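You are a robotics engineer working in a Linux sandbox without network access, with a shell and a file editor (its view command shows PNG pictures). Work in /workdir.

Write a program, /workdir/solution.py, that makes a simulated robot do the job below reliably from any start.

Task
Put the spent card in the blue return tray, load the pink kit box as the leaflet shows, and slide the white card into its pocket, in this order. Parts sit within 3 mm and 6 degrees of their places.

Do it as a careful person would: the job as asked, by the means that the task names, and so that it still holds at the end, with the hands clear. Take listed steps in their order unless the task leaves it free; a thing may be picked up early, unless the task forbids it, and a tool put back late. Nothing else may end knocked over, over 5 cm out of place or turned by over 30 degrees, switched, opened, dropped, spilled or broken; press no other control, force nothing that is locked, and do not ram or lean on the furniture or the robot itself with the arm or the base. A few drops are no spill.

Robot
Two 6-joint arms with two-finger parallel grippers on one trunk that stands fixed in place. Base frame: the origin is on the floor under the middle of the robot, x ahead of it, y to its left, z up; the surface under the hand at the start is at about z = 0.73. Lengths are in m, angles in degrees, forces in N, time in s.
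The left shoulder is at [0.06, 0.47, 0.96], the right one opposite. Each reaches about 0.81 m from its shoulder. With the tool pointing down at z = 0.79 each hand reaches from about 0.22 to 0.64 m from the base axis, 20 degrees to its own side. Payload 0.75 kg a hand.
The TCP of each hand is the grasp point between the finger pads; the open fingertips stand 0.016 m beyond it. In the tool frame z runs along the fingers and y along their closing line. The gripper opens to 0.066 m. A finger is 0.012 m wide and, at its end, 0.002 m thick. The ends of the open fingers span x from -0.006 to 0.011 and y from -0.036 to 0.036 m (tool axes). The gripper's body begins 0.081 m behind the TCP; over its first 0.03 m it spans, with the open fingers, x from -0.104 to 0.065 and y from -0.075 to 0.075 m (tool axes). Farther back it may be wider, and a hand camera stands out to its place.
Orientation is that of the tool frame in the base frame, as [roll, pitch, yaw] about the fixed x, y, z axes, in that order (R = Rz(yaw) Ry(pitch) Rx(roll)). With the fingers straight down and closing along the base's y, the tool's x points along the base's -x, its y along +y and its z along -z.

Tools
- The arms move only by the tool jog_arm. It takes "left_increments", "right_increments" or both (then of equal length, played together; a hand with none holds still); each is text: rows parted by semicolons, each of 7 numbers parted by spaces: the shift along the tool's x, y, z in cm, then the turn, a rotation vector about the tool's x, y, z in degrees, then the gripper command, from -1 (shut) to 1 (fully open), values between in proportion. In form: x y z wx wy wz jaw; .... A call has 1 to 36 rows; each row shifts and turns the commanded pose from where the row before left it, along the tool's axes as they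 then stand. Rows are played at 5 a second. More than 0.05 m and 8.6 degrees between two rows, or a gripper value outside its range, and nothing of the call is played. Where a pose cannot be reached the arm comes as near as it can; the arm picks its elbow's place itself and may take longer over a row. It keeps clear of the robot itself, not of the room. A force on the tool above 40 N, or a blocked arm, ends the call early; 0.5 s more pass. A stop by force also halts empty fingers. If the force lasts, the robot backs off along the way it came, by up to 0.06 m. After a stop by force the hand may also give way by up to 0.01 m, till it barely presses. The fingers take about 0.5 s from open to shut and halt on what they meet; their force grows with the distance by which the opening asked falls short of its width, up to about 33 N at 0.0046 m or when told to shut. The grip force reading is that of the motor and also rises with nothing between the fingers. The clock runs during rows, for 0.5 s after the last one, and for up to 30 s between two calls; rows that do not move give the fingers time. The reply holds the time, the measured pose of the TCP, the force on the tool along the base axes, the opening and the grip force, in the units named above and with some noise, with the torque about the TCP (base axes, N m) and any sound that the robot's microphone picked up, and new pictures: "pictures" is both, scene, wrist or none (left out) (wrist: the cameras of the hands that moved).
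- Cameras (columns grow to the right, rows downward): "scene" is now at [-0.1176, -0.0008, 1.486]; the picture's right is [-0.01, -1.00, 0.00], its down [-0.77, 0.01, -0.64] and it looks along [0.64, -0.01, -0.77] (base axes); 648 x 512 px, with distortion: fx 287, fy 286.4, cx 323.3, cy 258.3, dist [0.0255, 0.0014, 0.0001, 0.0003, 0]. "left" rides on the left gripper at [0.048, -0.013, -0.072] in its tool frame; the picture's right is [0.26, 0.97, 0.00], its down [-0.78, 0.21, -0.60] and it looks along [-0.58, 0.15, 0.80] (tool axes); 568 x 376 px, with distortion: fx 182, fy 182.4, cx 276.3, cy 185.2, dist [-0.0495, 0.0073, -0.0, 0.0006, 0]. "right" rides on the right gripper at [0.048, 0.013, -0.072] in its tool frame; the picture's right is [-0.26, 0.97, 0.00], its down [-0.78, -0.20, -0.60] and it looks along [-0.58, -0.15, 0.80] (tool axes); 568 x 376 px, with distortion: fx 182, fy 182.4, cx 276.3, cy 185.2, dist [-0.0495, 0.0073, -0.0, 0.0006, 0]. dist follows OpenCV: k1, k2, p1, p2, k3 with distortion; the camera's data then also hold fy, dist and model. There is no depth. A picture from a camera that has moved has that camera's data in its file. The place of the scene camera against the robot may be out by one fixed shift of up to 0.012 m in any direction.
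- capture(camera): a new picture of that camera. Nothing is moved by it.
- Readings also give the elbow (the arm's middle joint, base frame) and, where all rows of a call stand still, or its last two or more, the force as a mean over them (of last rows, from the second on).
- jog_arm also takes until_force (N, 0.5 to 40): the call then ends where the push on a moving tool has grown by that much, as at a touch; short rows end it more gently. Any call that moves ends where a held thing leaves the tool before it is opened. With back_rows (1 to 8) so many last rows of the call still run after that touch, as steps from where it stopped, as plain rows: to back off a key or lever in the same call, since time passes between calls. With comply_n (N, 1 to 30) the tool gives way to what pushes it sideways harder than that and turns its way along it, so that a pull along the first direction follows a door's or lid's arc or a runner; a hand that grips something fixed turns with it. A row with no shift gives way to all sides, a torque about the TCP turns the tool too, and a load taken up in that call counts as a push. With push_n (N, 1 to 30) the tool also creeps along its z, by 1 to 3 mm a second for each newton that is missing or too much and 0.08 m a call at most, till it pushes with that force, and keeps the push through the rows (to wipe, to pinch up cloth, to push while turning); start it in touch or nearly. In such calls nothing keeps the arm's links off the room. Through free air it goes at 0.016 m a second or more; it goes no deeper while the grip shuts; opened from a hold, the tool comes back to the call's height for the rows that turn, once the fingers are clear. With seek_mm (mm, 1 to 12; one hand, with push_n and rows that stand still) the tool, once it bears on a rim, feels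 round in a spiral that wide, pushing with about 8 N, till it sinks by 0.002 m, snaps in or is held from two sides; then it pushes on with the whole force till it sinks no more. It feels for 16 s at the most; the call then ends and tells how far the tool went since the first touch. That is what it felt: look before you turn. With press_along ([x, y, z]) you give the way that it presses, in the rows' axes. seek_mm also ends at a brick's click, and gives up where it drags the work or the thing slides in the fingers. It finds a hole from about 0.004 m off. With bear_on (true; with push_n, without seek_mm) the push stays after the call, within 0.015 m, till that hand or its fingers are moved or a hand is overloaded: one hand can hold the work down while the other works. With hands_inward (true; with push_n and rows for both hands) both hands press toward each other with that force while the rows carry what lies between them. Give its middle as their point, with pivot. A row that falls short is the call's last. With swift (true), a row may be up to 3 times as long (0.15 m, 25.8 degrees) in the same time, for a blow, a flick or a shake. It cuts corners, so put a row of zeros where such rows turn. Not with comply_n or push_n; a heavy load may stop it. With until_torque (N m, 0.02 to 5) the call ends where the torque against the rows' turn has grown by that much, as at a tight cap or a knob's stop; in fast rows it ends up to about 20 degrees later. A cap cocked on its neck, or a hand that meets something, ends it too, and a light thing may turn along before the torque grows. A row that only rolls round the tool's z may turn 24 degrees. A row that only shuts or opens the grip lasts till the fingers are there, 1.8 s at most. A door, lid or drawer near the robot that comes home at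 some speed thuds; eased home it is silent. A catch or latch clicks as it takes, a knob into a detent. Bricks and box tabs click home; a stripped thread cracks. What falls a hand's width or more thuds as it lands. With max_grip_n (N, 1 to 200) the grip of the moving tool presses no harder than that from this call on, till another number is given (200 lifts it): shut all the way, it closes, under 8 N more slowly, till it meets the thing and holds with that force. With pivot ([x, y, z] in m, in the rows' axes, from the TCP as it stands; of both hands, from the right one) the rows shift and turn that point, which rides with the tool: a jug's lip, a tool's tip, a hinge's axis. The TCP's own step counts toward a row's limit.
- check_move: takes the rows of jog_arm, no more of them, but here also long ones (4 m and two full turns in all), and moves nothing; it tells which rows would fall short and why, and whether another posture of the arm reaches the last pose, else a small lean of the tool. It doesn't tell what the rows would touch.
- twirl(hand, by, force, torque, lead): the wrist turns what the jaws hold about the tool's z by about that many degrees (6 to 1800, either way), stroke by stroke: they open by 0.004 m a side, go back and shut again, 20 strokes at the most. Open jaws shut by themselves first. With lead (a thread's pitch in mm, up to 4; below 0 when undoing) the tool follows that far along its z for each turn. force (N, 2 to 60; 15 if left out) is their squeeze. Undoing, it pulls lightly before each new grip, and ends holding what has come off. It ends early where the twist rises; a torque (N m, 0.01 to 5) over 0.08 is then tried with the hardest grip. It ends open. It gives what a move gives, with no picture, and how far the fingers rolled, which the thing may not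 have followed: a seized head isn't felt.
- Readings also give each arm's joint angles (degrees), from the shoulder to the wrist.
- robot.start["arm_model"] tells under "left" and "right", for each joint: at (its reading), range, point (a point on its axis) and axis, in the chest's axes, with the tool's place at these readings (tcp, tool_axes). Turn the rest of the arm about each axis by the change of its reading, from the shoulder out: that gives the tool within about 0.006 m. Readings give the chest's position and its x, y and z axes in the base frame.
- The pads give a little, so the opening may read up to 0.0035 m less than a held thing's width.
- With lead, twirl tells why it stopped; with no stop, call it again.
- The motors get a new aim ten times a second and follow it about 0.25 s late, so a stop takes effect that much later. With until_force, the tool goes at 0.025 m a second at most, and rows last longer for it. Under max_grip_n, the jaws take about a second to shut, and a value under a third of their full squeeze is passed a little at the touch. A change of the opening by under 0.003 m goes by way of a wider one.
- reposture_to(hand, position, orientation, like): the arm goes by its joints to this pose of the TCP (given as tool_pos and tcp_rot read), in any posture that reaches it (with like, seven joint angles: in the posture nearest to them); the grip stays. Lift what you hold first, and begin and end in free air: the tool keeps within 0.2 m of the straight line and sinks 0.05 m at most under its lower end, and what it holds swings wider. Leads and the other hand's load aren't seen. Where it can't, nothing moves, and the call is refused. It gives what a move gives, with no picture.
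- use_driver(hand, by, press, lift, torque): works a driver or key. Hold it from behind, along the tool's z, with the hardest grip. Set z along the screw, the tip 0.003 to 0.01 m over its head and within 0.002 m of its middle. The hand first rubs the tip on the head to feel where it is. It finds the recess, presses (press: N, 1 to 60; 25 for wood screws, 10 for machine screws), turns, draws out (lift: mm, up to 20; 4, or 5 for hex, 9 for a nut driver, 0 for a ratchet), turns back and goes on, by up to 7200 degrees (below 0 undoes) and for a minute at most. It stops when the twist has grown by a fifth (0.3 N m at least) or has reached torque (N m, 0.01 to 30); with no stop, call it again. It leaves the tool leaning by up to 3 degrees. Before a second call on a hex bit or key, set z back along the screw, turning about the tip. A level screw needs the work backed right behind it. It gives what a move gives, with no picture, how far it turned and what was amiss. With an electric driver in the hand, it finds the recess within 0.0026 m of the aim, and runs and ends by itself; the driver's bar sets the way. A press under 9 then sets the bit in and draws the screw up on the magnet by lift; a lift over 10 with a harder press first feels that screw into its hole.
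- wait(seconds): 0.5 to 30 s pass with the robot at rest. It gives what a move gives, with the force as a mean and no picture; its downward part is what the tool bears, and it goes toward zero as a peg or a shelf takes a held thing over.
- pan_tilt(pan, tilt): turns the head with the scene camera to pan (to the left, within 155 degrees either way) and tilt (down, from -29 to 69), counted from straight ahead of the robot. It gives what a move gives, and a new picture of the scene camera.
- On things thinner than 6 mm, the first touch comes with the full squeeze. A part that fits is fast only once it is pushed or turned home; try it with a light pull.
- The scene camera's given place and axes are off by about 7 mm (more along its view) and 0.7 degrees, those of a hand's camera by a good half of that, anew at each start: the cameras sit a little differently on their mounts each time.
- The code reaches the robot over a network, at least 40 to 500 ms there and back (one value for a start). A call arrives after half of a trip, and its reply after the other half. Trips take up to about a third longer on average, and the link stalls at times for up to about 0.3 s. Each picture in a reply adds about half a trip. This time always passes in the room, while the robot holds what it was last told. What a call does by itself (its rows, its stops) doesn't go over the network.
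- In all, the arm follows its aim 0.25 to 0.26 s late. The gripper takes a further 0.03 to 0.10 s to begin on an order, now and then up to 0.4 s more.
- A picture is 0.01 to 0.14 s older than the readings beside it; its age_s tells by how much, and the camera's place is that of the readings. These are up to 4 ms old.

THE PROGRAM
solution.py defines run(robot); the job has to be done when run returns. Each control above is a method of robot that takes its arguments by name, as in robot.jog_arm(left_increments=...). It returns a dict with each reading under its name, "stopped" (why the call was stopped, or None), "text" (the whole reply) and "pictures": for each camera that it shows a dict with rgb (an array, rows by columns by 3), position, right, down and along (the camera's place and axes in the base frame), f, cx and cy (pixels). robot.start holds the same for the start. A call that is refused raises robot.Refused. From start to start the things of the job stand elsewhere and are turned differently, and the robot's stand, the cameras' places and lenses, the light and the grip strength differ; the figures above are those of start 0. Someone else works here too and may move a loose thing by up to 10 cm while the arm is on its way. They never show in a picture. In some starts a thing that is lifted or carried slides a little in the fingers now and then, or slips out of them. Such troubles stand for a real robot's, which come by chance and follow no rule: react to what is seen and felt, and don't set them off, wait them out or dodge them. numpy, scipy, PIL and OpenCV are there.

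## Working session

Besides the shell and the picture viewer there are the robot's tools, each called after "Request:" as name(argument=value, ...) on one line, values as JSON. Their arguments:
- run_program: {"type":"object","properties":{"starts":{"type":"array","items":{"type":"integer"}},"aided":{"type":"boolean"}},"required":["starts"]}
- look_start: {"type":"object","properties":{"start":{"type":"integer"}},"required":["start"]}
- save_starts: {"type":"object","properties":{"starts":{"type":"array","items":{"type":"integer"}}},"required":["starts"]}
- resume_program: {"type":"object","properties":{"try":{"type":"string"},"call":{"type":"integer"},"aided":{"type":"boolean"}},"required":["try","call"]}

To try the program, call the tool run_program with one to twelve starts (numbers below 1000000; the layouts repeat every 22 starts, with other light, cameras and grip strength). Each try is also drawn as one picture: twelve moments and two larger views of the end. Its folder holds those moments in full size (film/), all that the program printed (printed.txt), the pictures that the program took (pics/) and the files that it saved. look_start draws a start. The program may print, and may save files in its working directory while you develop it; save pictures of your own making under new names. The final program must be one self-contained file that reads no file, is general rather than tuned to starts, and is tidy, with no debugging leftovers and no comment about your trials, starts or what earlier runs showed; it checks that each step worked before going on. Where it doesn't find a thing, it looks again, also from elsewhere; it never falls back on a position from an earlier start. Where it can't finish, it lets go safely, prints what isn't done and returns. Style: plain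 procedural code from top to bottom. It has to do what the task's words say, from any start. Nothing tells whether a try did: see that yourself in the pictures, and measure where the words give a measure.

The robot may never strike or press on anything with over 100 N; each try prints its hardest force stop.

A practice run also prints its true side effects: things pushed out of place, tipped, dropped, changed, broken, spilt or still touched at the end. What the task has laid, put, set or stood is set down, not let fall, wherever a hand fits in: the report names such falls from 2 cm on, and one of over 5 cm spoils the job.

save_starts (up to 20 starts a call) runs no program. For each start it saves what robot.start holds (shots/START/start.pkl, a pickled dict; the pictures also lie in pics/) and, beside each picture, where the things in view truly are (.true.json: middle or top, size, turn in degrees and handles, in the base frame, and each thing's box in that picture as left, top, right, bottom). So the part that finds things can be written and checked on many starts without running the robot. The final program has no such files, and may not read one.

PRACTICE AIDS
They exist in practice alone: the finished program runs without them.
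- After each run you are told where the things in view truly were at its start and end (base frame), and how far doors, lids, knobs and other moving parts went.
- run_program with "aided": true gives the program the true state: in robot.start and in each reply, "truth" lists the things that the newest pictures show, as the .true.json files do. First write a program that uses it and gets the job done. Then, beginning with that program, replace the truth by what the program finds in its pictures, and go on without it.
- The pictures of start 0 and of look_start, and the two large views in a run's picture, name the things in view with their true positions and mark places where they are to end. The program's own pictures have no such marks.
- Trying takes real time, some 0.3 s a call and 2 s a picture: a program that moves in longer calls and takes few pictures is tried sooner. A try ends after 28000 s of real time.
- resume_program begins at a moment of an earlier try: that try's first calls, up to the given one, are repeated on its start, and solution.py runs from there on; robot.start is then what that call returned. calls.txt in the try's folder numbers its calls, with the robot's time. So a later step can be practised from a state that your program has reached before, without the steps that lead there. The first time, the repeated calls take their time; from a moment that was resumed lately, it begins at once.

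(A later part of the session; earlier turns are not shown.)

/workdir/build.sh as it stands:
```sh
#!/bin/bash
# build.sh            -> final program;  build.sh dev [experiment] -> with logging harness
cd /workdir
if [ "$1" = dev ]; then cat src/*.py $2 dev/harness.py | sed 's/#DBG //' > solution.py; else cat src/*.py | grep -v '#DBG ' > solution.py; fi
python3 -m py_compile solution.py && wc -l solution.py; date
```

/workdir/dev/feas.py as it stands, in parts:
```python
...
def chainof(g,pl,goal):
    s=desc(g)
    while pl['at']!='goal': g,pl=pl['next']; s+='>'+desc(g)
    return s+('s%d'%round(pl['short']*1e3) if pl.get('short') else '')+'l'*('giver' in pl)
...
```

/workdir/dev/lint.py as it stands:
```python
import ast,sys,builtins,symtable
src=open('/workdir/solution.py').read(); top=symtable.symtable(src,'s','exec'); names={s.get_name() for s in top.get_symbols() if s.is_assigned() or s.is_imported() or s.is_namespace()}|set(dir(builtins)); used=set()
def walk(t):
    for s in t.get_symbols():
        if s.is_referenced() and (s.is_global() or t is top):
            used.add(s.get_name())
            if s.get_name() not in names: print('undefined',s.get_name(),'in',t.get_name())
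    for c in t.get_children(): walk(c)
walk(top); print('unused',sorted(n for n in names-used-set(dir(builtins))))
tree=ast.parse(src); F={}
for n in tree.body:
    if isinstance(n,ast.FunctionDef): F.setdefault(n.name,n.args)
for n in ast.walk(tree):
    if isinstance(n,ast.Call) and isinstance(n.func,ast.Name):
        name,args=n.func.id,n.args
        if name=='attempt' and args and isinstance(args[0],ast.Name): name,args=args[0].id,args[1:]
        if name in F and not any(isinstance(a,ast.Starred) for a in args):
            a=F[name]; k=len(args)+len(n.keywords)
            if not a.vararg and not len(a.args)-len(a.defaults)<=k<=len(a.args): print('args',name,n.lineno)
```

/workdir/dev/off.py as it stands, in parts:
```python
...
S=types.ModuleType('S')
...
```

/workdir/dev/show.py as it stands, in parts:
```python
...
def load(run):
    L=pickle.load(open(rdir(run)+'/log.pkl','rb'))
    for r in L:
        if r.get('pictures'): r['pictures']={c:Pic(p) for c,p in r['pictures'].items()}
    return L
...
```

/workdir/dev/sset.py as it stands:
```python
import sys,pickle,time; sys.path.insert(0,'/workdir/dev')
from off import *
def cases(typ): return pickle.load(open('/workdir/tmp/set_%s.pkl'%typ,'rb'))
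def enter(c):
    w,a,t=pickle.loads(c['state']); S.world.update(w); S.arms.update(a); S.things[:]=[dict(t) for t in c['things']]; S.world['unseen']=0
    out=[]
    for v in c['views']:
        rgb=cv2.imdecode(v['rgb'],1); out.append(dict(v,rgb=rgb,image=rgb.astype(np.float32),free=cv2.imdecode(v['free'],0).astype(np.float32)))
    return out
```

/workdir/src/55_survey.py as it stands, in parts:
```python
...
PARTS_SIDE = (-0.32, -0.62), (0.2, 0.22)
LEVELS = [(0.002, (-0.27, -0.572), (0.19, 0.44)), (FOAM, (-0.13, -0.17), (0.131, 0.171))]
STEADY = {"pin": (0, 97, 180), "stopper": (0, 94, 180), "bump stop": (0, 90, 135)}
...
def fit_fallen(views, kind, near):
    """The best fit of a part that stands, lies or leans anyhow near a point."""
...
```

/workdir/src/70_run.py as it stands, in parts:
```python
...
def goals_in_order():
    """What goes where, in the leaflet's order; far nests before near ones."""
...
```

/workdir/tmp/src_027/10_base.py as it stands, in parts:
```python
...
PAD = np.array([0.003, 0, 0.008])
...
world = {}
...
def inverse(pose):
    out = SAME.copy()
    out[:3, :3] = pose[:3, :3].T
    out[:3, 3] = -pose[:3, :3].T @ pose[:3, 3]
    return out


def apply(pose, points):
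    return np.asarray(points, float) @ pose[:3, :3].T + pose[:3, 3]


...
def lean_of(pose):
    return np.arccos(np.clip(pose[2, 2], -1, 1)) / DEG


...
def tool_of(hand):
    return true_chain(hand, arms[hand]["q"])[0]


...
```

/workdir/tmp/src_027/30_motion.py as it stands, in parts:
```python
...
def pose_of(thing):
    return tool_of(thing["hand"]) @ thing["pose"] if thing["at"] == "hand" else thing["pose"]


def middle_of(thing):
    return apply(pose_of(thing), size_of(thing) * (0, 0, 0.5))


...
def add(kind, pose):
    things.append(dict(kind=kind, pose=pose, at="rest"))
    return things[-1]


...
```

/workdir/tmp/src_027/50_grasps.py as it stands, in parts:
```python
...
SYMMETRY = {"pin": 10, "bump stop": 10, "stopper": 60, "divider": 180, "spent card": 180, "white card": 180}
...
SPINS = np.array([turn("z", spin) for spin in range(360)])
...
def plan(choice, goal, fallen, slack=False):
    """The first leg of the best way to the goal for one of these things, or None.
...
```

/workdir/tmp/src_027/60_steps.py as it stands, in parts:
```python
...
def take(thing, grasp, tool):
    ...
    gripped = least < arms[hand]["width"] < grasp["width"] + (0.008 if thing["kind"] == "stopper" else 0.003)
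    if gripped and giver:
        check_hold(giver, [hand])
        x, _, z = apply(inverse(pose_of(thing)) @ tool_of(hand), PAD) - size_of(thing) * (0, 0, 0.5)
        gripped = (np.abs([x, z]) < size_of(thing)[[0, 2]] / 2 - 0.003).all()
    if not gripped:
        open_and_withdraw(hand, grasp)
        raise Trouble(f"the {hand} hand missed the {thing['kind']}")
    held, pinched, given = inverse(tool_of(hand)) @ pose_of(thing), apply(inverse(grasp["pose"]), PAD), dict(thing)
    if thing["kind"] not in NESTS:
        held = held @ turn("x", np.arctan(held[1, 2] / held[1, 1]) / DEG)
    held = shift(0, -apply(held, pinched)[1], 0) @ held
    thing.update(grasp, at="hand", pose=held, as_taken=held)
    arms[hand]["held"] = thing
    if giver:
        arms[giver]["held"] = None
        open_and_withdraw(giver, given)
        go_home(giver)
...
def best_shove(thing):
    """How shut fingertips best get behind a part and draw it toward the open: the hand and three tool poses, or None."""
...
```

```bash
cd /workdir; export OPENBLAS_NUM_THREADS=1; sed -i 's/(0.002, (-0.27, -0.572), (0.19, 0.44))/(0.002, (-0.27, -0.572), (0.19, 0.32))/' src/55_survey.py; python3 dev/ev.py 27 1 2 13 16 21 3| cut -c1-330; X="settle|steer|part\?|fallen\?|stage|reset|SETBACK" W=175 ./p.sh 27 2 189 330 | head -50
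```

```text
027_start1 
  119 DROP pin (39 61 144 ; ->[38,64,106]/0; 
  210 DROP pin (-26 24 139 ; ->[-27,26,106]/0; 
  296 DROP stopper (139 -284 253 ; ->[178,-496,3]/94; 377 DEAD a stopper is nowhere to be seen; ->[178,-496,3]/94; 
  387 DROP stopper (-122 -362 195 ; ->[-118,-371,2]/94; 412 right arm held thing left tool; comman; 
  500 DROP stopper (-54 -106 271 ; ->[-38,-112,90]/29 [178,-496,3]/94; 585 DEAD a stopper is nowhere to be seen; ->[-38,-112,90]/29 [178,-496,3]/94; 
  595 DROP bump stop (-104 -396 161 ; ->; 638 right arm held thing left tool; comman; 679 has turned in fingers; 751 does not go in x7; 1292 DEAD the bump stop does not get to its place; ->[-37,-118,127]/1
027_start13 
  96 DROP pin (65 112 133 ; ->[91,117,97]/89; 120 SHOVE; 123 left arm does not reach; 146 left hand missed pin; 149 SHOVE; 274 does not go in; 320 has turned in fingers; 392 does not go in x3; 567 DEAD the pin does not get to its place; ->[65,113,133]/2 [89,115,87]/71; 
  590 DROP pin (-11 102 141 ; ->[18,116,88]/74 [89,115,87]/71; 648 no hand can bring to its place x8; 688 DEAD the pin does not get to its place; ->[18,116,88]/74 [89,115,87]/71; 689 no hand can bring to its place x4; 718 left hand missed pin; 725 is not where it was; 773 SHOVE; 792 no hand can bring to its place x2; 792 DEAD th
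  931 DROP stopper (-0 53 168 ; ->[3,54,106]/0; 
  979 DROP bump stop (67 -240 214 ; ->; 
  1055 DROP bump stop (39 -217 209 ; ->[-5,-195,59]/15; 1115 SHOVE; 1115 left arm force on tool passed its limi; 1118 SHOVE; 1223 no hand can bring to its place x2; 1324 DEAD a bump stop is nowhere to be seen; ->[-5,-195,59]/15
027_start16 
  141 DROP pin (4 43 154 ; ->[25,16,101]/97; 252 left hand missed pin; 255 SHOVE; 275 no hand can bring to its place x7; 323 DEAD the pin does not get to its place; ->[23,17,101]/97; 
  428 DROP stopper (-67 -53 133 ; ->[-67,-52,106]/0; 
  478 DROP bump stop (4 -320 165 ; ->[-142,-238,-1]/6 [9,-320,-1]/20; 542 right arm held thing left tool; comman; 593 slid to edge of fingers; 
  604 DROP bump stop (27 -64 143 ; ->[27,-62,106]/0
027_start2 87 is not where it was; 
  129 DROP pin (45 91 134 ; ->[44,93,106]/0; 
  177 DROP pin (71 -371 184 ; ->[79,-277,-9]/97; 244 slid to edge of fingers x2; 
  305 DROP pin (-53 -412 253 ; ->[-98,-363,-7]/97; 
  358 DROP stopper (128 -287 240 ; ->[-766,-480,-732]/37; 426 DEAD a stopper is nowhere to be seen; ->; 
  482 DROP bump stop (-15 -310 154 ; ->[-52,-287,2]/90; 542 right arm held thing left tool; comman
027_start21 
  210 DROP pin (-194 70 222 ; ->; 
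  258 DROP stopper (8 -539 46 ; ->[-172,-240,-2]/20 [35,-828,-738]/94; 318 DEAD a stopper is nowhere to be seen; ->[-172,-240,-2]/20; 323 is not where it was; 
  387 DROP stopper (-72 -1 137 ; ->[-59,1,97]/36; 462 DEAD a stopper is nowhere to be seen; ->[-59,1,97]/36; 
  473 DROP bump stop (-22 -102 243 ; ->[-40,-110,89]/39; 488 SHOVE; 492 right arm force on tool passed its lim; 573 is not where it was; 
  614 DROP bump stop (55 -323 126 ; ->[39,-282,-8]/90
027_start3 291 does not go in; 
  345 DROP stopper (-22 -502 177 ; ->[-724,-1923,-726]/15; 409 DEAD a stopper is nowhere to be seen; ->; 
  420 DROP bump stop (18 -110 177 ; ->[19,-110,106]/0; 
  462 DROP bump stop (-145 -274 139 ; ->[-141,-314,-3]/90
[191] truth [([70, 111, 94], 82.0, 0), ([-199, -525, 0], 108.0, 0), ([79, -277, -9], -106.0, 97)]
[191] PLAN pin (-197.1 -526.8 -1.6 | yaw 0.0 lean 0.0) -5.8 right take [-0. 0. 27.] (-197.7 -530.4 33.1 | yaw -100.0 lean 134.0) -> goal (0.0 110.0 94.0 | yaw 0.0 lean 0.0)
[193] locate pin (-202.0 -523.8 1.6 | yaw 0.0 lean 0.0) moved [-4.87 2.97 3.19 0.01 0.03 0. ] 163 0.69 0.61 ('nobox', 0) 
[195] locate pin (-201.9 -524.1 1.8 | yaw 0.0 lean 0.1) moved [0.1 -0.26 0.24 0.03 0.04 0. ] 328 0.73 0.62 ('nobox', 0) 
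[199] locate pin (-202.4 -527.3 27.2 | yaw -0.2 lean 0.6) moved [-1.07 -2.62 2.1 -0.17 0.56 -0.21] 140 0.74 0.70 ('nobox', 0) w 19.2
[199] PLAN pin (-202.4 -527.3 27.2 | yaw -0.2 lean 0.6) -3.0 right carry [0.94 3.23 25.17] (-0.0 109.6 126.9 | yaw -129.9 lean 133.8) -> goal (0.0 110.0 94.0 | yaw 0.0 lean 0.
[202] locate pin (-1.7 106.9 126.0 | yaw -29.4 lean 0.8) moved [0.53 0.85 -0.56 0.17 -0.48 0.2 ] 140 0.80 0.67 (97, 0.76) w 19.2
[205] locate pin (1.1 110.0 107.3 | yaw -29.7 lean 0.7) moved [0.64 1.82 -1.76 -0.42 0.05 0.04] 141 0.73 0.57 (94, 0.78) w 19.2
[210] locate pin (1.7 111.3 105.0 | yaw -29.4 lean 3.6) moved [0.05 -0.48 -0.5 -3.57 0.43 0.09] 139 0.65 0.56 (92, 0.79) w 19.2
[210] SNAG [1.66 1.34 12.02]
[215] locate pin (1.9 113.3 130.0 | yaw -29.7 lean 1.6) moved [-0.24 -0.19 1.01 1.83 -0.01 -0.13] 216 0.69 0.52 (178, 0.79) w 19.2
[218] locate pin (-1.3 110.8 112.2 | yaw -30.2 lean 6.9) moved [-0.05 -0.55 -0.92 -3.36 1.33 -0.26] 217 0.63 0.48 (181, 0.79) w 19.2
[223] locate pin (2.4 111.8 94.5 | yaw -29.5 lean 0.1) moved [0.71 2.45 0.68 2.26 -0.63 0.1 ] 73 0.73 0.53 (177, 0.76) w 19.2
[227] seat pin 2 [('(0.0 0.0 0.3 | yaw -0.0 lean 0.3)', '0.67'), ('(0.1 0.1 0.3 | yaw -0.0 lean 0.5)', '0.68'), ('(0.1 0.1 0.3 | yaw -0.0 lean 0.5)', '0.68')]
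[227] truth [([70, 111, 94], 82.0, 0), ([0, 111, 94], 78.0, 0), ([79, -277, -9], -106.0, 97)]
[227] PLAN pin (98.1 -282.2 17.7 | yaw -87.5 lean 97.7) -29.0 right take [3.5 0. 24. ] (75.8 -280.1 26.1 | yaw 169.7 lean 167.9) -> rest (-52.6 -421.5 18.7 | yaw -138.7 lean 9
[230] locate pin (101.2 -282.7 14.3 | yaw -99.1 lean 93.2) moved [3.25 -2.04 -2.67 1.3 -6.02 -0. ] 136 0.74 0.52 ('nobox', 0) 
[232] locate pin (100.9 -283.0 15.1 | yaw -94.8 lean 96.1) moved [-0.48 0.74 0.19 2.14 2.17 0. ] 287 0.71 0.54 ('nobox', 0) 
[237] locate pin (100.0 -282.9 33.6 | yaw -93.7 lean 96.8) moved [1.54 1.54 -0.04 0.18 1.22 0.48] 103 0.69 0.49 ('nobox', 0) w 19.2
[239] locate pin (100.4 -284.1 50.3 | yaw -94.9 lean 96.5) moved [0.51 0.15 -0.16 0.48 0.09 0.08] 101 0.68 0.51 ('nobox', 0) w 19.2
[242] locate pin (100.9 -283.2 24.9 | yaw -95.3 lean 96.1) moved [0.01 0.06 0.11 -0.15 -0.24 0.01] 99 0.72 0.53 ('nobox', 0) w 19.2
[244] locate pin (101.2 -282.9 14.7 | yaw -95.3 lean 96.2) moved [0.25 -0.03 -0.02 0.31 -0.08 0.01] 98 0.76 0.58 ('nobox', 0) w 19.2
Setback: the pin slid to the edge of the fingers.
[246] truth [([70, 111, 94], 82.0, 0), ([0, 111, 94], 78.0, 0), ([80, -275, -9], -107.0, 97)]
[246] PLAN pin (100.9 -283.0 15.1 | yaw -94.8 lean 96.1) -30.9 right take [3.5 0. 24. ] (79.1 -279.1 24.1 | yaw 164.7 lean 168.4) -> rest (-52.6 -421.5 18.7 | yaw -138.7 lean 
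[248] locate pin (102.8 -282.0 14.4 | yaw -95.9 lean 95.9) moved [-0.05 -1.74 -1.45 0.61 -0.56 -0. ] 150 0.70 0.54 ('nobox', 0) 
[250] locate pin (102.7 -282.1 14.3 | yaw -95.3 lean 96.4) moved [0.15 0.06 0.05 0.44 0.32 0. ] 295 0.71 0.54 ('nobox', 0) 
[254] locate pin (101.6 -282.6 32.0 | yaw -94.1 lean 97.0) moved [0.82 2.07 -1.09 -0.21 1. 0.33] 101 0.67 0.45 ('nobox', 0) w 19.2
[256] locate pin (102.8 -282.4 52.7 | yaw -94.7 lean 96.8) moved [0.67 -0.22 -0.27 0.01 0.19 0.04] 101 0.68 0.46 ('nobox', 0) w 19.2
[258] locate pin (102.8 -282.9 26.0 | yaw -95.6 lean 96.5) moved [0.13 0.29 0.11 0.38 -0.47 0.01] 94 0.70 0.49 ('nobox', 0) w 19.2
[261] locate pin (103.7 -282.6 14.3 | yaw -95.6 lean 96.6) moved [0.31 -0.08 -0. 0.06 -0.14 0.01] 95 0.76 0.56 ('nobox', 0) w 19.2
Setback: the pin slid to the edge of the fingers.
[263] truth [([70, 111, 94], 82.0, 0), ([0, 111, 94], 78.0, 0), ([82, -275, -9], -108.0, 97)]
[275] truth [([70, 111, 94], 82.0, 0), ([0, 111, 94], 78.0, 0), ([82, -275, -9], -108.0, 97)]
[275] PLAN pin (103.5 -282.1 16.5 | yaw -97.1 lean 96.4) -32.0 right take [3.5 0. 24. ] (81.9 -277.1 25.5 | yaw 162.5 lean 169.3) -> rest (-52.6 -421.5 18.7 | yaw -138.7 lean 
[277] locate pin (104.3 -283.2 13.7 | yaw -96.8 lean 96.4) moved [2.91 -0.83 -0.72 -0.31 0.15 0. ] 137 0.72 0.58 ('nobox', 0) 
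[279] locate pin (104.1 -283.2 14.0 | yaw -96.6 lean 96.6) moved [-0.21 0.14 0.15 0.19 0.12 0. ] 274 0.73 0.58 ('nobox', 0) 
[284] locate pin (99.1 -283.7 31.2 | yaw -97.1 lean 96.0) moved [0.24 2.47 0.41 -0.42 0.7 0.22] 102 0.64 0.43 ('nobox', 0) w 19.2
[284] PLAN pin (99.1 -283.7 31.2 | yaw -97.1 lean 96.0) -27.7 right carry [-1.14 0.86 24.33] (-63.7 -402.3 25.6 | yaw 119.3 lean 173.9) -> rest (-52.6 -421.5 18.7 | yaw -138.7
[287] locate pin (-51.1 -422.2 58.3 | yaw -141.3 lean 97.2) moved [0.58 -0.21 -0.41 0.29 0.45 0.02] 102 0.82 0.68 ('nobox', 0) w 19.2
[289] locate pin (-54.1 -421.7 27.8 | yaw -142.9 lean 96.5) moved [0.75 -0.32 0.08 0.18 -0.31 0.01] 97 0.77 0.63 ('nobox', 0) w 18.8
[292] locate pin (-51.0 -420.8 19.8 | yaw -141.9 lean 96.9) moved [-0.38 0.2 0.16 0.1 0.04 -0.01] 97 0.71 0.57 ('nobox', 0) w 18.8
[294] PLAN pin (-52.6 -421.5 18.7 | yaw -142.2 lean 96.6) -18.9 right take [-3.03 0. 28.75] (-70.6 -390.3 23.0 | yaw -60.0 lean 143.4) -> goal (-70.0 110.0 100.0 | yaw 0.0 lea
[297] locate pin (-51.4 -420.4 18.8 | yaw -142.6 lean 96.6) moved [-1.12 -1.11 0.38 0.38 -0.27 -0. ] 155 0.77 0.63 ('nobox', 0) 
[299] locate pin (-51.3 -420.4 18.7 | yaw -142.5 lean 96.5) moved [0.02 -0.12 -0.08 -0.25 0.07 0. ] 308 0.71 0.59 ('nobox', 0) 
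[304] locate pin (-48.9 -420.7 42.5 | yaw -138.7 lean 99.9) moved [-2.51 -0.7 -1.03 2.22 2.32 -0.31] 124 0.60 0.61 ('nobox', 0) w 19.1
[304] PLAN pin (-48.9 -420.7 42.5 | yaw -138.7 lean 99.9) -16.2 right carry [-2.06 2.12 29.11] (-68.9 101.4 135.4 | yaw -79.4 lean 116.9) -> goal (-70.0 110.0 100.0 | yaw 0.0 
[305] DROP pin (-53.8 -412.4 253.5 | yaw -139.2 lean 99.7)
[307] truth [([70, 111, 94], 82.0, 0), ([0, 111, 94], 78.0, 0), ([-98, -363, -7], -133.0, 97)]
Setback: dropped on purpose.
```

```bash
cd /workdir; export OPENBLAS_NUM_THREADS=1; python3 - <<'E'
p='src/60_steps.py'; s=open(p).read()
s=s.replace('''    held, pinched, given = inverse(tool_of(hand)) @ pose_of(thing), apply(inverse(grasp["pose"]), PAD), dict(thing)
''','''    held, given = inverse(tool_of(hand)) @ pose_of(thing), dict(thing)
    pinched = apply(max(SPINS[::SYMMETRY[thing["kind"]]] @ inverse(grasp["pose"]), key=lambda way: np.trace(held @ way)), PAD)
''')
open(p,'w').write(s)
E
cat > dev/s6.py <<'E'
import sys; sys.path.insert(0,'/workdir/dev')
from sset import *
from feas import chainof
S.dbg=lambda *a:None
R=cases('round')
for k in map(int,sys.argv[1:]):
    c=R[k]; V=enter(c); t=[t for t in c['truth'] if t['kind']==c['want'][-1]][0]; kind=t['kind']; t0=time.time()
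    f=fit_fallen(V[1:],kind,t['middle']); th=add(kind,f['pose']); S.world['setbacks']=1
    done=[x['pose'][:2,3] for x in S.things if x['at']=='goal']
    goal=[g for g in goals_in_order() if g['kind']==kind and all(np.linalg.norm(g['pose'][:2,3]-d)>.01 for d in done)][0]
    leg=plan([th],goal,True); m=S.world['merit']
    s=chainof(leg[1],leg[3],goal)+' %.0f'%m if leg else 'SHOVE' if best_shove(th) else 'slack' if plan([th],goal,True,True) else 'NONE'
    print(k,c['name'],kind,t['tilt'],np.round(t['middle']*1e3),'fit',np.round(middle_of(th)*1e3),'%.0f %.2f'%(lean_of(f['pose']),f['clear']),s,'%.0fs'%(time.time()-t0),flush=True)
E
(python3 dev/s6.py 21 41 49 51 53 > tmp/o2.txt 2>&1 &); python3 dev/s6.py 74 115 118 119 127 131; sleep 10; cat tmp/o2.txt
```

```text
74 27.16/145 pin 97 [ 25.  16. 119.] fit [ 25.  16. 119.] 95 0.48 L105^23>L60^29s6 -43 26s
115 27.21/391 stopper 36 [-59.   1. 118.] fit [-63.   0. 119.] 34 0.62 R53^27 -5 10s
118 27.21/477 bump stop 39 [ -40. -110.  123.] fit [ -42. -111.  123.] 38 0.77 R32^26 -7 7s
119 27.21/497 bump stop 62 [ -41. -114.  121.] fit [ -46. -117.  122.] 60 0.76 R59^42 -14 8s
127 27.7/121 pin 97 [-30. -37. 119.] fit [-30. -38. 120.] 99 0.50 R120^22>R53^27>L8^27 -23 20s
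131 27.7/338 pin 105 [-15.   7. 116.] fit [-21.  14. 129.] 60 0.55 L-32^27l -8 8s
21 27.0/117 pin 96 [ 58.  38. 118.] fit [ 58.  37. 119.] 98 0.42 SHOVE 32s
41 27.1/504 stopper 29 [ -38. -112.  115.] fit [ -38. -112.  115.] 30 0.71 R24^24>L32^24 -10 11s
49 27.13/100 pin 89 [ 91. 117. 116.] fit [ 93. 116. 116.] 91 0.55 SHOVE 35s
51 27.13/159 pin 75 [ 82. 117. 115.] fit [ 81. 121. 120.] 90 0.44 L-32^42s6 -21 7s
```

```bash
cd /workdir; export OPENBLAS_NUM_THREADS=1; python3 - <<'E'
import glob,pickle,os
for d in sorted(glob.glob('runs/0[12]*')):
    if not os.path.exists(d+'/log.pkl') or d[5:8]=='027' or 'held thing left' not in open(d+'/printed.txt').read(): continue
    L=pickle.load(open(d+'/log.pkl','rb')); ev=[]
    for i,r in enumerate(L):
        if 'left the tool' in (r.get('stopped') or ''):
            h=[t for t in r['things'] if t['at']=='hand']; k=max(j for j in range(i) if not any(t['at']=='hand' for t in L[j].get('things',[])))
            t0=next(L[j]['t'] for j in range(k,0,-1) if 't' in L[j])
            ev.append('%s z%.2f dt%.0f'%(h[0]['kind'] if h else None,r[h[0]['hand']+'_tool_pos'][2]-.73 if h else 0,r['t']-t0))
    print(d[5:],ev)
E
python3 dev/lint.py; ./build.sh dev
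```

```text
013_start13 ['bump stop z0.31 dt6']
013_start6 ['stopper z0.15 dt9']
013_start8 ['pin z0.16 dt13']
014_start5 ['divider z0.24 dt6']
015_start38 ['stopper z0.27 dt8', 'stopper z0.16 dt6', 'stopper z0.05 dt15']
018_start50 ['pin z0.17 dt16', 'stopper z0.14 dt6']
018_start53 ['bump stop z0.14 dt4']
018_start62 ['stopper z0.06 dt2']
021_start66 ['pin z0.24 dt6', 'stopper z0.19 dt7', 'stopper z0.07 dt22']
021_start68 ['stopper z0.18 dt5']
021_start69 ['stopper z0.12 dt5', 'bump stop z0.09 dt17']
021_start76 ['stopper z0.06 dt3']
026_start131 ['stopper z0.05 dt3', 'bump stop z0.09 dt5']
026_start134 ['stopper z0.07 dt3']
unused ['run']
2328 solution.py
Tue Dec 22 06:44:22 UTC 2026
```

Request:
run_program(starts=[135,136,137,138,139,140,141,142,143,144,145,146], aided=true)

```text
start 135: the program ran to its end; ended at 1307 s after 591 calls; force stops 0; side effects: none; picture: runs/028_start135/film.png
truly, at the start (base frame, m): spent card middle [0.368, 0.05, 0.907], turned -90.0 degrees; blue return tray top [0.701, -0.317, 0.733], turned -85.0 degrees; divider middle [0.603, 0.436, 0.786], turned -93.0 degrees; divider middle [0.6, 0.386, 0.786], turned -93.0 degrees; flanged pin middle [0.292, -0.307, 0.755], turned -67.0 degrees; flanged pin middle [0.285, -0.245, 0.755], turned 140.0 degrees; flanged pin middle [0.5, -0.3, 0.759], turned -148.0 degrees; hex stopper middle [0.299, -0.078, 0.747], turned 50.0 degrees; hex stopper middle [0.376, -0.32, 0.751], turned 85.0 degrees; hex stopper middle [0.286, -0.411, 0.747], turned -116.0 degrees; bump stop middle [0.293, -0.169, 0.753], turned -131.0 degrees; bump stop middle [0.407, -0.399, 0.757], turned -39.0 degrees; order card middle [0.598, 0.335, 0.775], turned -3.0 degrees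; kit box middle [0.514, 0.05, 0.844], turned -90.0 degrees; picking tray middle [0.426, -0.328, 0.735], turned -93.0 degrees
truly, at the end (base frame, m): spent card middle [0.715, -0.316, 0.735], turned -88.0 degrees; blue return tray top [0.7, -0.319, 0.733], turned -88.0 degrees; divider middle [0.52, 0.105, 0.852], turned -90.0 degrees; divider middle [0.52, -0.005, 0.852], turned -90.0 degrees; flanged pin middle [0.45, 0.161, 0.849], turned 24.0 degrees; flanged pin middle [0.521, 0.16, 0.849], turned 137.0 degrees; flanged pin middle [0.591, 0.16, 0.849], turned -77.0 degrees; hex stopper middle [0.59, 0.05, 0.844], turned 89.0 degrees; hex stopper middle [0.521, 0.05, 0.844], turned 30.0 degrees; hex stopper middle [0.451, 0.05, 0.844], turned -151.0 degrees; bump stop middle [0.48, -0.059, 0.847], turned -140.0 degrees; bump stop middle [0.56, -0.06, 0.847], turned -129.0 degrees; order card middle [0.365, 0.051, 0.907], turned -90.0 degrees; picking tray middle [0.426, -0.328, 0.735], turned -93.0 degrees; slotted stand middle [0.6, 0.386, 0.745], turned -93.0 degrees

start 136: the program ran to its end; ended at 1001 s after 556 calls; force stops 0; side effects: none; picture: runs/028_start136/film.png
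truly, at the start (base frame, m): spent card middle [0.418, 0.0, 0.907], turned -90.0 degrees; blue return tray top [0.648, -0.388, 0.733], turned -85.0 degrees; divider middle [0.588, 0.435, 0.786], turned -100.0 degrees; divider middle [0.579, 0.385, 0.786], turned -100.0 degrees; flanged pin middle [0.334, -0.367, 0.755], turned -111.0 degrees; flanged pin middle [0.457, -0.239, 0.755], turned -47.0 degrees; flanged pin middle [0.513, -0.431, 0.759], turned 31.0 degrees; hex stopper middle [0.336, -0.106, 0.747], turned -149.0 degrees; hex stopper middle [0.336, -0.175, 0.747], turned 85.0 degrees; hex stopper middle [0.373, -0.243, 0.747], turned -23.0 degrees; bump stop middle [0.528, -0.365, 0.757], turned -79.0 degrees; bump stop middle [0.495, -0.52, 0.753], turned -121.0 degrees; order card middle [0.571, 0.335, 0.775], turned -10.0 degrees; kit box middle [0.564, 0.0, 0.844], turned -90.0 degrees; picking tray middle [0.47, -0.365, 0.735], turned -90.0 degrees
truly, at the end (base frame, m): spent card middle [0.656, -0.382, 0.735], turned 92.0 degrees; blue return tray top [0.648, -0.388, 0.733], turned -85.0 degrees; divider middle [0.57, 0.056, 0.852], turned -90.0 degrees; divider middle [0.572, -0.054, 0.852], turned 90.0 degrees; flanged pin middle [0.57, 0.111, 0.849], turned 80.0 degrees; flanged pin middle [0.5, 0.111, 0.849], turned 24.0 degrees; flanged pin middle [0.64, 0.111, 0.849], turned -158.0 degrees; hex stopper middle [0.572, 0.0, 0.844], turned -150.0 degrees; hex stopper middle [0.642, 0.001, 0.844], turned 90.0 degrees; hex stopper middle [0.501, 0.001, 0.844], turned -30.0 degrees; bump stop middle [0.612, -0.11, 0.847], turned -60.0 degrees; bump stop middle [0.531, -0.11, 0.847], turned -60.0 degrees; order card middle [0.416, 0.0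, 0.907], turned -90.0 degrees; picking tray middle [0.47, -0.364, 0.735], turned -90.0 degrees; slotted stand middle [0.579, 0.385, 0.745], turned -100.0 degrees

start 137: the program ran to its end; ended at 1123 s after 618 calls; force stops 0; side effects: none; picture: runs/028_start137/film.png
truly, at the start (base frame, m): spent card middle [0.418, 0.05, 0.907], turned -90.0 degrees; blue return tray top [0.678, -0.361, 0.733], turned -88.0 degrees; divider middle [0.44, 0.464, 0.786], turned -62.0 degrees; divider middle [0.463, 0.42, 0.786], turned -62.0 degrees; flanged pin middle [0.342, -0.138, 0.755], turned -173.0 degrees; flanged pin middle [0.351, -0.353, 0.755], turned -168.0 degrees; flanged pin middle [0.34, -0.218, 0.755], turned -136.0 degrees; hex stopper middle [0.34, 0.104, 0.747], turned -6.0 degrees; hex stopper middle [0.419, -0.257, 0.751], turned 110.0 degrees; hex stopper middle [0.622, -0.201, 0.747], turned 85.0 degrees; bump stop middle [0.54, -0.281, 0.757], turned -73.0 degrees; bump stop middle [0.515, -0.479, 0.753], turned 15.0 degrees; order card middle [0.487, 0.375, 0.775], turned 28.0 degrees; kit box middle [0.564, 0.05, 0.844], turned -90.0 degrees; picking tray middle [0.47, -0.315, 0.735], turned -90.0 degrees
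truly, at the end (base frame, m): spent card middle [0.693, -0.357, 0.735], turned -88.0 degrees; blue return tray top [0.679, -0.36, 0.733], turned -88.0 degrees; divider middle [0.572, 0.106, 0.852], turned -90.0 degrees; divider middle [0.571, -0.006, 0.852], turned -90.0 degrees; flanged pin middle [0.643, 0.161, 0.849], turned -100.0 degrees; flanged pin middle [0.503, 0.161, 0.849], turned 56.0 degrees; flanged pin middle [0.574, 0.161, 0.849], turned 24.0 degrees; hex stopper middle [0.643, 0.051, 0.844], turned -89.0 degrees; hex stopper middle [0.573, 0.05, 0.844], turned 30.0 degrees; hex stopper middle [0.503, 0.05, 0.844], turned 29.0 degrees; bump stop middle [0.613, -0.059, 0.847], turned -43.0 degrees; bump stop middle [0.533, -0.059, 0.847], turned 47.0 degrees; order card middle [0.418, 0.049, 0.907], turned -90.0 degrees; slotted stand middle [0.463, 0.42, 0.745], turned -62.0 degrees; picking tray middle [0.471, -0.316, 0.735], turned -90.0 degrees

start 138: the program ran to its end; ended at 945 s after 564 calls; force stops 0; side effects: none; picture: runs/028_start138/film.png
truly, at the start (base frame, m): spent card middle [0.368, -0.05, 0.907], turned -90.0 degrees; blue return tray top [0.624, -0.457, 0.733], turned -105.0 degrees; divider middle [0.584, 0.328, 0.786], turned -117.0 degrees; divider middle [0.561, 0.284, 0.786], turned -117.0 degrees; flanged pin middle [0.442, -0.381, 0.759], turned 11.0 degrees; flanged pin middle [0.293, -0.395, 0.755], turned 101.0 degrees; flanged pin middle [0.306, -0.222, 0.755], turned -144.0 degrees; hex stopper middle [0.282, -0.301, 0.747], turned 166.0 degrees; hex stopper middle [0.458, -0.57, 0.747], turned 86.0 degrees; hex stopper middle [0.287, -0.077, 0.747], turned 70.0 degrees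; bump stop middle [0.421, -0.48, 0.757], turned -102.0 degrees; bump stop middle [0.304, -0.568, 0.753], turned -83.0 degrees; order card middle [0.538, 0.239, 0.775], turned -27.0 degrees; kit box middle [0.515, -0.05, 0.844], turned -90.0 degrees; slotted stand middle [0.561, 0.284, 0.745], turned -117.0 degrees
truly, at the end (base frame, m): spent card middle [0.636, -0.461, 0.735], turned -105.0 degrees; blue return tray top [0.625, -0.457, 0.733], turned -106.0 degrees; divider middle [0.522, -0.103, 0.852], turned 90.0 degrees; divider middle [0.522, 0.007, 0.852], turned -90.0 degrees; flanged pin middle [0.591, 0.063, 0.849], turned -59.0 degrees; flanged pin middle [0.522, 0.062, 0.849], turned 32.0 degrees; flanged pin middle [0.453, 0.062, 0.849], turned -59.0 degrees; hex stopper middle [0.522, -0.048, 0.844], turned 89.0 degrees; hex stopper middle [0.593, -0.047, 0.844], turned 91.0 degrees; hex stopper middle [0.453, -0.048, 0.844], turned 92.0 degrees; bump stop middle [0.563, -0.158, 0.847], turned -152.0 degrees; bump stop middle [0.483, -0.157, 0.847], turned -24.0 degrees; order card middle [0.368, -0.047, 0.907], turned -90.0 degrees; picking tray middle [0.421, -0.415, 0.735], turned -90.0 degrees; return tray middle [0.625, -0.457, 0.752], turned -106.0 degrees; scrap tray middle [0.465, 0.775, 0.752], turned -90.0 degrees

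start 139: the program ran to its end; ended at 1079 s after 531 calls; force stops 0; side effects: none; picture: runs/028_start139/film.png
truly, at the start (base frame, m): spent card middle [0.368, 0.05, 0.907], turned -90.0 degrees; blue return tray top [0.67, -0.314, 0.733], turned -98.0 degrees; divider middle [0.441, 0.446, 0.786], turned -119.0 degrees; divider middle [0.417, 0.403, 0.786], turned -119.0 degrees; flanged pin middle [0.369, -0.396, 0.759], turned 128.0 degrees; flanged pin middle [0.412, -0.226, 0.759], turned 83.0 degrees; flanged pin middle [0.475, -0.448, 0.755], turned 167.0 degrees; hex stopper middle [0.286, -0.346, 0.747], turned 50.0 degrees; hex stopper middle [0.289, -0.194, 0.747], turned 62.0 degrees; hex stopper middle [0.39, -0.285, 0.751], turned 105.0 degrees; bump stop middle [0.489, -0.284, 0.757], turned 50.0 degrees; bump stop middle [0.324, -0.483, 0.753], turned -154.0 degrees; order card middle [0.392, 0.359, 0.775], turned -29.0 degrees; kit box middle [0.514, 0.05, 0.844], turned -90.0 degrees; picking tray middle [0.42, -0.315, 0.735], turned -90.0 degrees; slotted stand middle [0.417, 0.403, 0.745], turned -119.0 degrees
truly, at the end (base frame, m): spent card middle [0.683, -0.313, 0.735], turned -98.0 degrees; blue return tray top [0.67, -0.314, 0.733], turned -99.0 degrees; divider middle [0.519, -0.005, 0.852], turned 90.0 degrees; divider middle [0.521, 0.104, 0.852], turned -90.0 degrees; flanged pin middle [0.52, 0.16, 0.849], turned -74.0 degrees; flanged pin middle [0.451, 0.16, 0.849], turned 123.0 degrees; flanged pin middle [0.589, 0.16, 0.849], turned -45.0 degrees; hex stopper middle [0.45, 0.051, 0.844], turned 30.0 degrees; hex stopper middle [0.59, 0.05, 0.844], turned 90.0 degrees; hex stopper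 middle [0.521, 0.051, 0.844], turned -149.0 degrees; bump stop middle [0.56, -0.061, 0.847], turned 60.0 degrees; bump stop middle [0.48, -0.06, 0.847], turned -14.0 degrees; order card middle [0.365, 0.05, 0.907], turned -90.0 degrees; slotted stand middle [0.417, 0.403, 0.745], turned -119.0 degrees; picking tray middle [0.42, -0.316, 0.735], turned -90.0 degrees

start 140: the program ran to its end; ended at 1011 s after 599 calls; force stops 0; side effects: none; picture: runs/028_start140/film.png
truly, at the start (base frame, m): spent card middle [0.368, -0.05, 0.907], turned -90.0 degrees; blue return tray top [0.632, -0.448, 0.733], turned -73.0 degrees; divider middle [0.498, 0.348, 0.786], turned -68.0 degrees; divider middle [0.517, 0.302, 0.786], turned -68.0 degrees; flanged pin middle [0.301, -0.35, 0.755], turned 136.0 degrees; flanged pin middle [0.302, -0.136, 0.755], turned -30.0 degrees; flanged pin middle [0.327, -0.574, 0.755], turned -142.0 degrees; hex stopper middle [0.415, -0.353, 0.751], turned -72.0 degrees; hex stopper middle [0.401, -0.508, 0.751], turned 7.0 degrees; hex stopper middle [0.295, -0.234, 0.747], turned 9.0 degrees; bump stop middle [0.454, -0.415, 0.757], turned -160.0 degrees; bump stop middle [0.411, -0.278, 0.753], turned -94.0 degrees; order card middle [0.535, 0.255, 0.775], turned 22.0 degrees; picking tray middle [0.424, -0.419, 0.735], turned -89.0 degrees; scrap tray middle [0.465, 0.775, 0.752], turned -90.0 degrees; return tray middle [0.632, -0.448, 0.752], turned -73.0 degrees
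truly, at the end (base frame, m): spent card middle [0.635, -0.439, 0.735], turned 107.0 degrees; blue return tray top [0.63, -0.449, 0.733], turned -73.0 degrees; divider middle [0.519, 0.005, 0.852], turned -91.0 degrees; divider middle [0.517, -0.105, 0.852], turned 89.0 degrees; flanged pin middle [0.519, 0.06, 0.849], turned 65.0 degrees; flanged pin middle [0.59, 0.06, 0.849], turned -20.0 degrees; flanged pin middle [0.451, 0.061, 0.849], turned -118.0 degrees; hex stopper middle [0.519, -0.049, 0.844], turned -91.0 degrees; hex stopper middle [0.589, -0.051, 0.844], turned -31.0 degrees; hex stopper middle [0.449, -0.049, 0.844], turned -31.0 degrees; bump stop middle [0.558, -0.16, 0.847], turned -131.0 degrees; bump stop middle [0.478, -0.159, 0.847], turned 95.0 degrees; order card middle [0.366, -0.047, 0.907], turned -91.0 degrees; picking tray middle [0.424, -0.419, 0.735], turned -89.0 degrees; slotted stand middle [0.517, 0.301, 0.745], turned -68.0 degrees

start 141: the program ran to its end; ended at 1099 s after 648 calls; force stops 0; side effects: none; picture: runs/028_start141/film.png
truly, at the start (base frame, m): spent card middle [0.368, 0.05, 0.907], turned -90.0 degrees; blue return tray top [0.616, -0.315, 0.733], turned -101.0 degrees; divider middle [0.425, 0.443, 0.786], turned -66.0 degrees; divider middle [0.446, 0.397, 0.786], turned -66.0 degrees; flanged pin middle [0.458, -0.192, 0.755], turned -25.0 degrees; flanged pin middle [0.417, -0.372, 0.759], turned -7.0 degrees; flanged pin middle [0.283, -0.311, 0.755], turned 161.0 degrees; hex stopper middle [0.415, -0.315, 0.751], turned -32.0 degrees; hex stopper middle [0.461, -0.259, 0.751], turned -89.0 degrees; hex stopper middle [0.6, -0.484, 0.747], turned -104.0 degrees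; bump stop middle [0.478, -0.315, 0.757], turned -79.0 degrees; bump stop middle [0.324, -0.479, 0.753], turned -17.0 degrees; order card middle [0.466, 0.351, 0.775], turned 24.0 degrees; kit box middle [0.514, 0.05, 0.844], turned -90.0 degrees; picking tray middle [0.42, -0.315, 0.735], turned -90.0 degrees; slotted stand middle [0.446, 0.397, 0.745], turned -66.0 degrees
truly, at the end (base frame, m): spent card middle [0.628, -0.317, 0.735], turned -102.0 degrees; blue return tray top [0.614, -0.316, 0.733], turned -102.0 degrees; divider middle [0.521, 0.106, 0.852], turned -89.0 degrees; divider middle [0.521, -0.004, 0.852], turned -89.0 degrees; flanged pin middle [0.448, 0.16, 0.849], turned -116.0 degrees; flanged pin middle [0.588, 0.162, 0.849], turned 4.0 degrees; flanged pin middle [0.518, 0.162, 0.849], turned 111.0 degrees; hex stopper middle [0.45, 0.05, 0.844], turned -28.0 degrees; hex stopper middle [0.52, 0.052, 0.844], turned -30.0 degrees; hex stopper middle [0.59, 0.052, 0.844], turned -150.0 degrees; bump stop middle [0.561, -0.058, 0.847], turned -161.0 degrees; bump stop middle [0.482, -0.058, 0.847], turned -57.0 degrees; order card middle [0.365, 0.049, 0.907], turned -89.0 degrees; slotted stand middle [0.446, 0.397, 0.745], turned -66.0 degrees; picking tray middle [0.421, -0.315, 0.735], turned -90.0 degrees

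start 142: the program ran to its end; ended at 1215 s after 614 calls; force stops 0; side effects: none; picture: runs/028_start142/film.png
truly, at the start (base frame, m): spent card middle [0.368, 0.0, 0.907], turned -90.0 degrees; blue return tray top [0.704, -0.365, 0.733], turned -83.0 degrees; divider middle [0.529, 0.435, 0.786], turned -78.0 degrees; divider middle [0.54, 0.387, 0.786], turned -78.0 degrees; flanged pin middle [0.321, -0.504, 0.755], turned 17.0 degrees; flanged pin middle [0.404, -0.441, 0.759], turned 104.0 degrees; flanged pin middle [0.277, -0.309, 0.755], turned 166.0 degrees; hex stopper middle [0.289, -0.185, 0.747], turned 32.0 degrees; hex stopper middle [0.384, -0.281, 0.751], turned 7.0 degrees; hex stopper middle [0.39, -0.337, 0.751], turned 150.0 degrees; bump stop middle [0.593, -0.437, 0.753], turned 110.0 degrees; bump stop middle [0.284, -0.43, 0.753], turned -102.0 degrees; order card middle [0.55, 0.337, 0.775], turned 12.0 degrees; kit box middle [0.514, 0.0, 0.844], turned -90.0 degrees; picking tray middle [0.419, -0.358, 0.735], turned -92.0 degrees
truly, at the end (base frame, m): spent card middle [0.711, -0.367, 0.735], turned -82.0 degrees; blue return tray top [0.704, -0.365, 0.733], turned -83.0 degrees; divider middle [0.519, 0.056, 0.852], turned -90.0 degrees; divider middle [0.519, -0.056, 0.852], turned 90.0 degrees; flanged pin middle [0.45, 0.11, 0.849], turned -169.0 degrees; flanged pin middle [0.591, 0.111, 0.849], turned -116.0 degrees; flanged pin middle [0.52, 0.11, 0.849], turned 87.0 degrees; hex stopper middle [0.592, 0.0, 0.844], turned 90.0 degrees; hex stopper middle [0.451, 0.001, 0.844], turned -30.0 degrees; hex stopper middle [0.521, 0.001, 0.844], turned -150.0 degrees; bump stop middle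 [0.481, -0.11, 0.847], turned 34.0 degrees; bump stop middle [0.562, -0.109, 0.847], turned -4.0 degrees; order card middle [0.366, 0.0, 0.907], turned -90.0 degrees; picking tray middle [0.419, -0.358, 0.735], turned -92.0 degrees; slotted stand middle [0.54, 0.387, 0.745], turned -78.0 degrees

start 143: the program ran to its end; ended at 1122 s after 531 calls; force stops 0; side effects: none; picture: runs/028_start143/film.png
truly, at the start (base frame, m): spent card middle [0.368, 0.05, 0.907], turned -90.0 degrees; blue return tray top [0.692, -0.328, 0.733], turned -70.0 degrees; divider middle [0.411, 0.46, 0.786], turned -89.0 degrees; divider middle [0.412, 0.41, 0.786], turned -89.0 degrees; flanged pin middle [0.285, -0.414, 0.755], turned -46.0 degrees; flanged pin middle [0.285, -0.318, 0.755], turned 50.0 degrees; flanged pin middle [0.404, -0.19, 0.755], turned -67.0 degrees; hex stopper middle [0.313, -0.029, 0.747], turned -70.0 degrees; hex stopper middle [0.366, -0.462, 0.747], turned 124.0 degrees; hex stopper middle [0.4, -0.367, 0.751], turned 145.0 degrees; bump stop middle [0.541, -0.428, 0.753], turned 105.0 degrees; bump stop middle [0.408, -0.253, 0.757], turned 146.0 degrees; order card middle [0.414, 0.359, 0.775], turned 1.0 degrees; kit box middle [0.514, 0.05, 0.844], turned -90.0 degrees; picking tray middle [0.42, -0.315, 0.735], turned -90.0 degrees; return tray middle [0.692, -0.328, 0.752], turned -70.0 degrees
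truly, at the end (base frame, m): spent card middle [0.695, -0.323, 0.735], turned 108.0 degrees; blue return tray top [0.687, -0.327, 0.733], turned -69.0 degrees; divider middle [0.519, 0.105, 0.852], turned -90.0 degrees; divider middle [0.518, -0.005, 0.852], turned -90.0 degrees; flanged pin middle [0.521, 0.159, 0.849], turned -42.0 degrees; flanged pin middle [0.59, 0.16, 0.849], turned 39.0 degrees; flanged pin middle [0.45, 0.159, 0.849], turned -127.0 degrees; hex stopper middle [0.591, 0.05, 0.844], turned -90.0 degrees; hex stopper middle [0.451, 0.05, 0.844], turned -90.0 degrees; hex stopper middle [0.521, 0.051, 0.844], turned 91.0 degrees; bump stop middle [0.56, -0.06, 0.847], turned 38.0 degrees; bump stop middle [0.48, -0.059, 0.847], turned 176.0 degrees; order card middle [0.365, 0.051, 0.907], turned -90.0 degrees; slotted stand middle [0.412, 0.41, 0.745], turned -89.0 degrees; picking tray middle [0.419, -0.315, 0.735], turned -90.0 degrees

start 144: the program ran to its end; ended at 1218 s after 614 calls; force stops 0; side effects: none; picture: runs/028_start144/film.png
truly, at the start (base frame, m): spent card middle [0.418, 0.0, 0.907], turned -90.0 degrees; blue return tray top [0.705, -0.391, 0.733], turned -107.0 degrees; divider middle [0.456, 0.417, 0.786], turned -83.0 degrees; divider middle [0.462, 0.368, 0.786], turned -83.0 degrees; flanged pin middle [0.336, -0.235, 0.755], turned 49.0 degrees; flanged pin middle [0.338, -0.309, 0.755], turned 145.0 degrees; flanged pin middle [0.502, -0.233, 0.755], turned -135.0 degrees; hex stopper middle [0.361, -0.022, 0.747], turned -62.0 degrees; hex stopper middle [0.335, -0.369, 0.747], turned 116.0 degrees; hex stopper middle [0.552, -0.53, 0.747], turned 70.0 degrees; bump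 stop middle [0.539, -0.412, 0.757], turned 92.0 degrees; bump stop middle [0.48, -0.326, 0.757], turned -71.0 degrees; order card middle [0.469, 0.318, 0.775], turned 7.0 degrees; kit box middle [0.564, 0.0, 0.844], turned -90.0 degrees; picking tray middle [0.47, -0.365, 0.735], turned -90.0 degrees; slotted stand middle [0.462, 0.368, 0.745], turned -83.0 degrees
truly, at the end (base frame, m): spent card middle [0.722, -0.392, 0.735], turned -107.0 degrees; blue return tray top [0.707, -0.391, 0.733], turned -107.0 degrees; divider middle [0.572, 0.056, 0.852], turned -90.0 degrees; divider middle [0.568, -0.054, 0.852], turned 90.0 degrees; flanged pin middle [0.64, 0.112, 0.849], turned 158.0 degrees; flanged pin middle [0.57, 0.112, 0.849], turned -53.0 degrees; flanged pin middle [0.5, 0.111, 0.849], turned -165.0 degrees; hex stopper middle [0.57, 0.002, 0.844], turned -90.0 degrees; hex stopper middle [0.5, 0.002, 0.844], turned -90.0 degrees; hex stopper middle [0.639, 0.001, 0.844], turned -150.0 degrees; bump stop middle [0.609, -0.108, 0.847], turned 132.0 degrees; bump stop middle [0.528, -0.108, 0.847], turned -82.0 degrees; order card middle [0.414, 0.002, 0.907], turned -90.0 degrees; picking tray middle [0.471, -0.366, 0.735], turned -90.0 degrees; slotted stand middle [0.462, 0.368, 0.745], turned -83.0 degrees

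start 145: the program ran to its end; ended at 973 s after 538 calls; force stops 0; side effects: none; picture: runs/028_start145/film.png
truly, at the start (base frame, m): spent card middle [0.418, 0.0, 0.907], turned -90.0 degrees; blue return tray top [0.75, -0.381, 0.733], turned -86.0 degrees; divider middle [0.603, 0.437, 0.786], turned -116.0 degrees; divider middle [0.581, 0.392, 0.786], turned -116.0 degrees; flanged pin middle [0.495, -0.243, 0.755], turned 99.0 degrees; flanged pin middle [0.342, -0.082, 0.755], turned -146.0 degrees; flanged pin middle [0.323, -0.324, 0.755], turned 42.0 degrees; hex stopper middle [0.34, -0.39, 0.747], turned -95.0 degrees; hex stopper middle [0.622, -0.27, 0.747], turned -126.0 degrees; hex stopper middle [0.393, -0.537, 0.747], turned -176.0 degrees; bump stop middle [0.562, -0.519, 0.753], turned 3.0 degrees; bump stop middle [0.468, -0.328, 0.757], turned -14.0 degrees; order card middle [0.558, 0.347, 0.775], turned -26.0 degrees; kit box middle [0.564, 0.0, 0.844], turned -90.0 degrees; picking tray middle [0.47, -0.365, 0.735], turned -90.0 degrees
truly, at the end (base frame, m): spent card middle [0.765, -0.381, 0.735], turned -85.0 degrees; blue return tray top [0.751, -0.381, 0.733], turned -86.0 degrees; divider middle [0.569, 0.055, 0.852], turned -90.0 degrees; divider middle [0.571, -0.055, 0.852], turned 90.0 degrees; flanged pin middle [0.57, 0.11, 0.849], turned 68.0 degrees; flanged pin middle [0.641, 0.11, 0.849], turned -124.0 degrees; flanged pin middle [0.5, 0.111, 0.849], turned -98.0 degrees; hex stopper middle [0.571, 0.0, 0.844], turned 30.0 degrees; hex stopper middle [0.641, 0.0, 0.844], turned -150.0 degrees; hex stopper middle [0.501, 0.001, 0.844], turned -150.0 degrees; bump stop middle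 [0.61, -0.11, 0.847], turned 29.0 degrees; bump stop middle [0.53, -0.109, 0.847], turned -25.0 degrees; order card middle [0.416, -0.001, 0.907], turned -90.0 degrees; picking tray middle [0.47, -0.365, 0.735], turned -90.0 degrees; slotted stand middle [0.581, 0.392, 0.745], turned -116.0 degrees

start 146: the program ran to its end; ended at 1107 s after 575 calls; force stops 0; side effects: none; picture: runs/028_start146/film.png
truly, at the start (base frame, m): spent card middle [0.418, 0.0, 0.907], turned -90.0 degrees; blue return tray top [0.665, -0.378, 0.733], turned -89.0 degrees; divider middle [0.447, 0.425, 0.786], turned -78.0 degrees; divider middle [0.457, 0.376, 0.786], turned -78.0 degrees; flanged pin middle [0.35, -0.032, 0.755], turned -67.0 degrees; flanged pin middle [0.344, -0.153, 0.755], turned 134.0 degrees; flanged pin middle [0.541, -0.347, 0.759], turned 42.0 degrees; hex stopper middle [0.437, -0.234, 0.747], turned -61.0 degrees; hex stopper middle [0.396, -0.367, 0.751], turned -139.0 degrees; hex stopper middle [0.367, -0.515, 0.747], turned -65.0 degrees; bump stop middle [0.552, -0.503, 0.753], turned 166.0 degrees; bump stop middle [0.313, -0.398, 0.753], turned -68.0 degrees; order card middle [0.468, 0.326, 0.775], turned 12.0 degrees; kit box middle [0.564, 0.0, 0.844], turned -90.0 degrees; picking tray middle [0.47, -0.365, 0.735], turned -90.0 degrees
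truly, at the end (base frame, m): spent card middle [0.67, -0.374, 0.735], turned 91.0 degrees; blue return tray top [0.659, -0.376, 0.733], turned -87.0 degrees; divider middle [0.571, 0.054, 0.852], turned 90.0 degrees; divider middle [0.57, -0.054, 0.852], turned 90.0 degrees; flanged pin middle [0.571, 0.111, 0.849], turned -20.0 degrees; flanged pin middle [0.64, 0.111, 0.849], turned -164.0 degrees; flanged pin middle [0.5, 0.111, 0.849], turned 43.0 degrees; hex stopper middle [0.571, 0.001, 0.844], turned -90.0 degrees; hex stopper middle [0.642, 0.0, 0.844], turned 151.0 degrees; hex stopper middle [0.502, 0.0, 0.844], turned 90.0 degrees; bump stop middle [0.611, -0.109, 0.847], turned 116.0 degrees; bump stop middle [0.532, -0.109, 0.847], turned -72.0 degrees; order card middle [0.418, 0.0, 0.907], turned -90.0 degrees; slotted stand middle [0.457, 0.376, 0.745], turned -78.0 degrees; picking tray middle [0.47, -0.365, 0.735], turned -90.0 degrees
```

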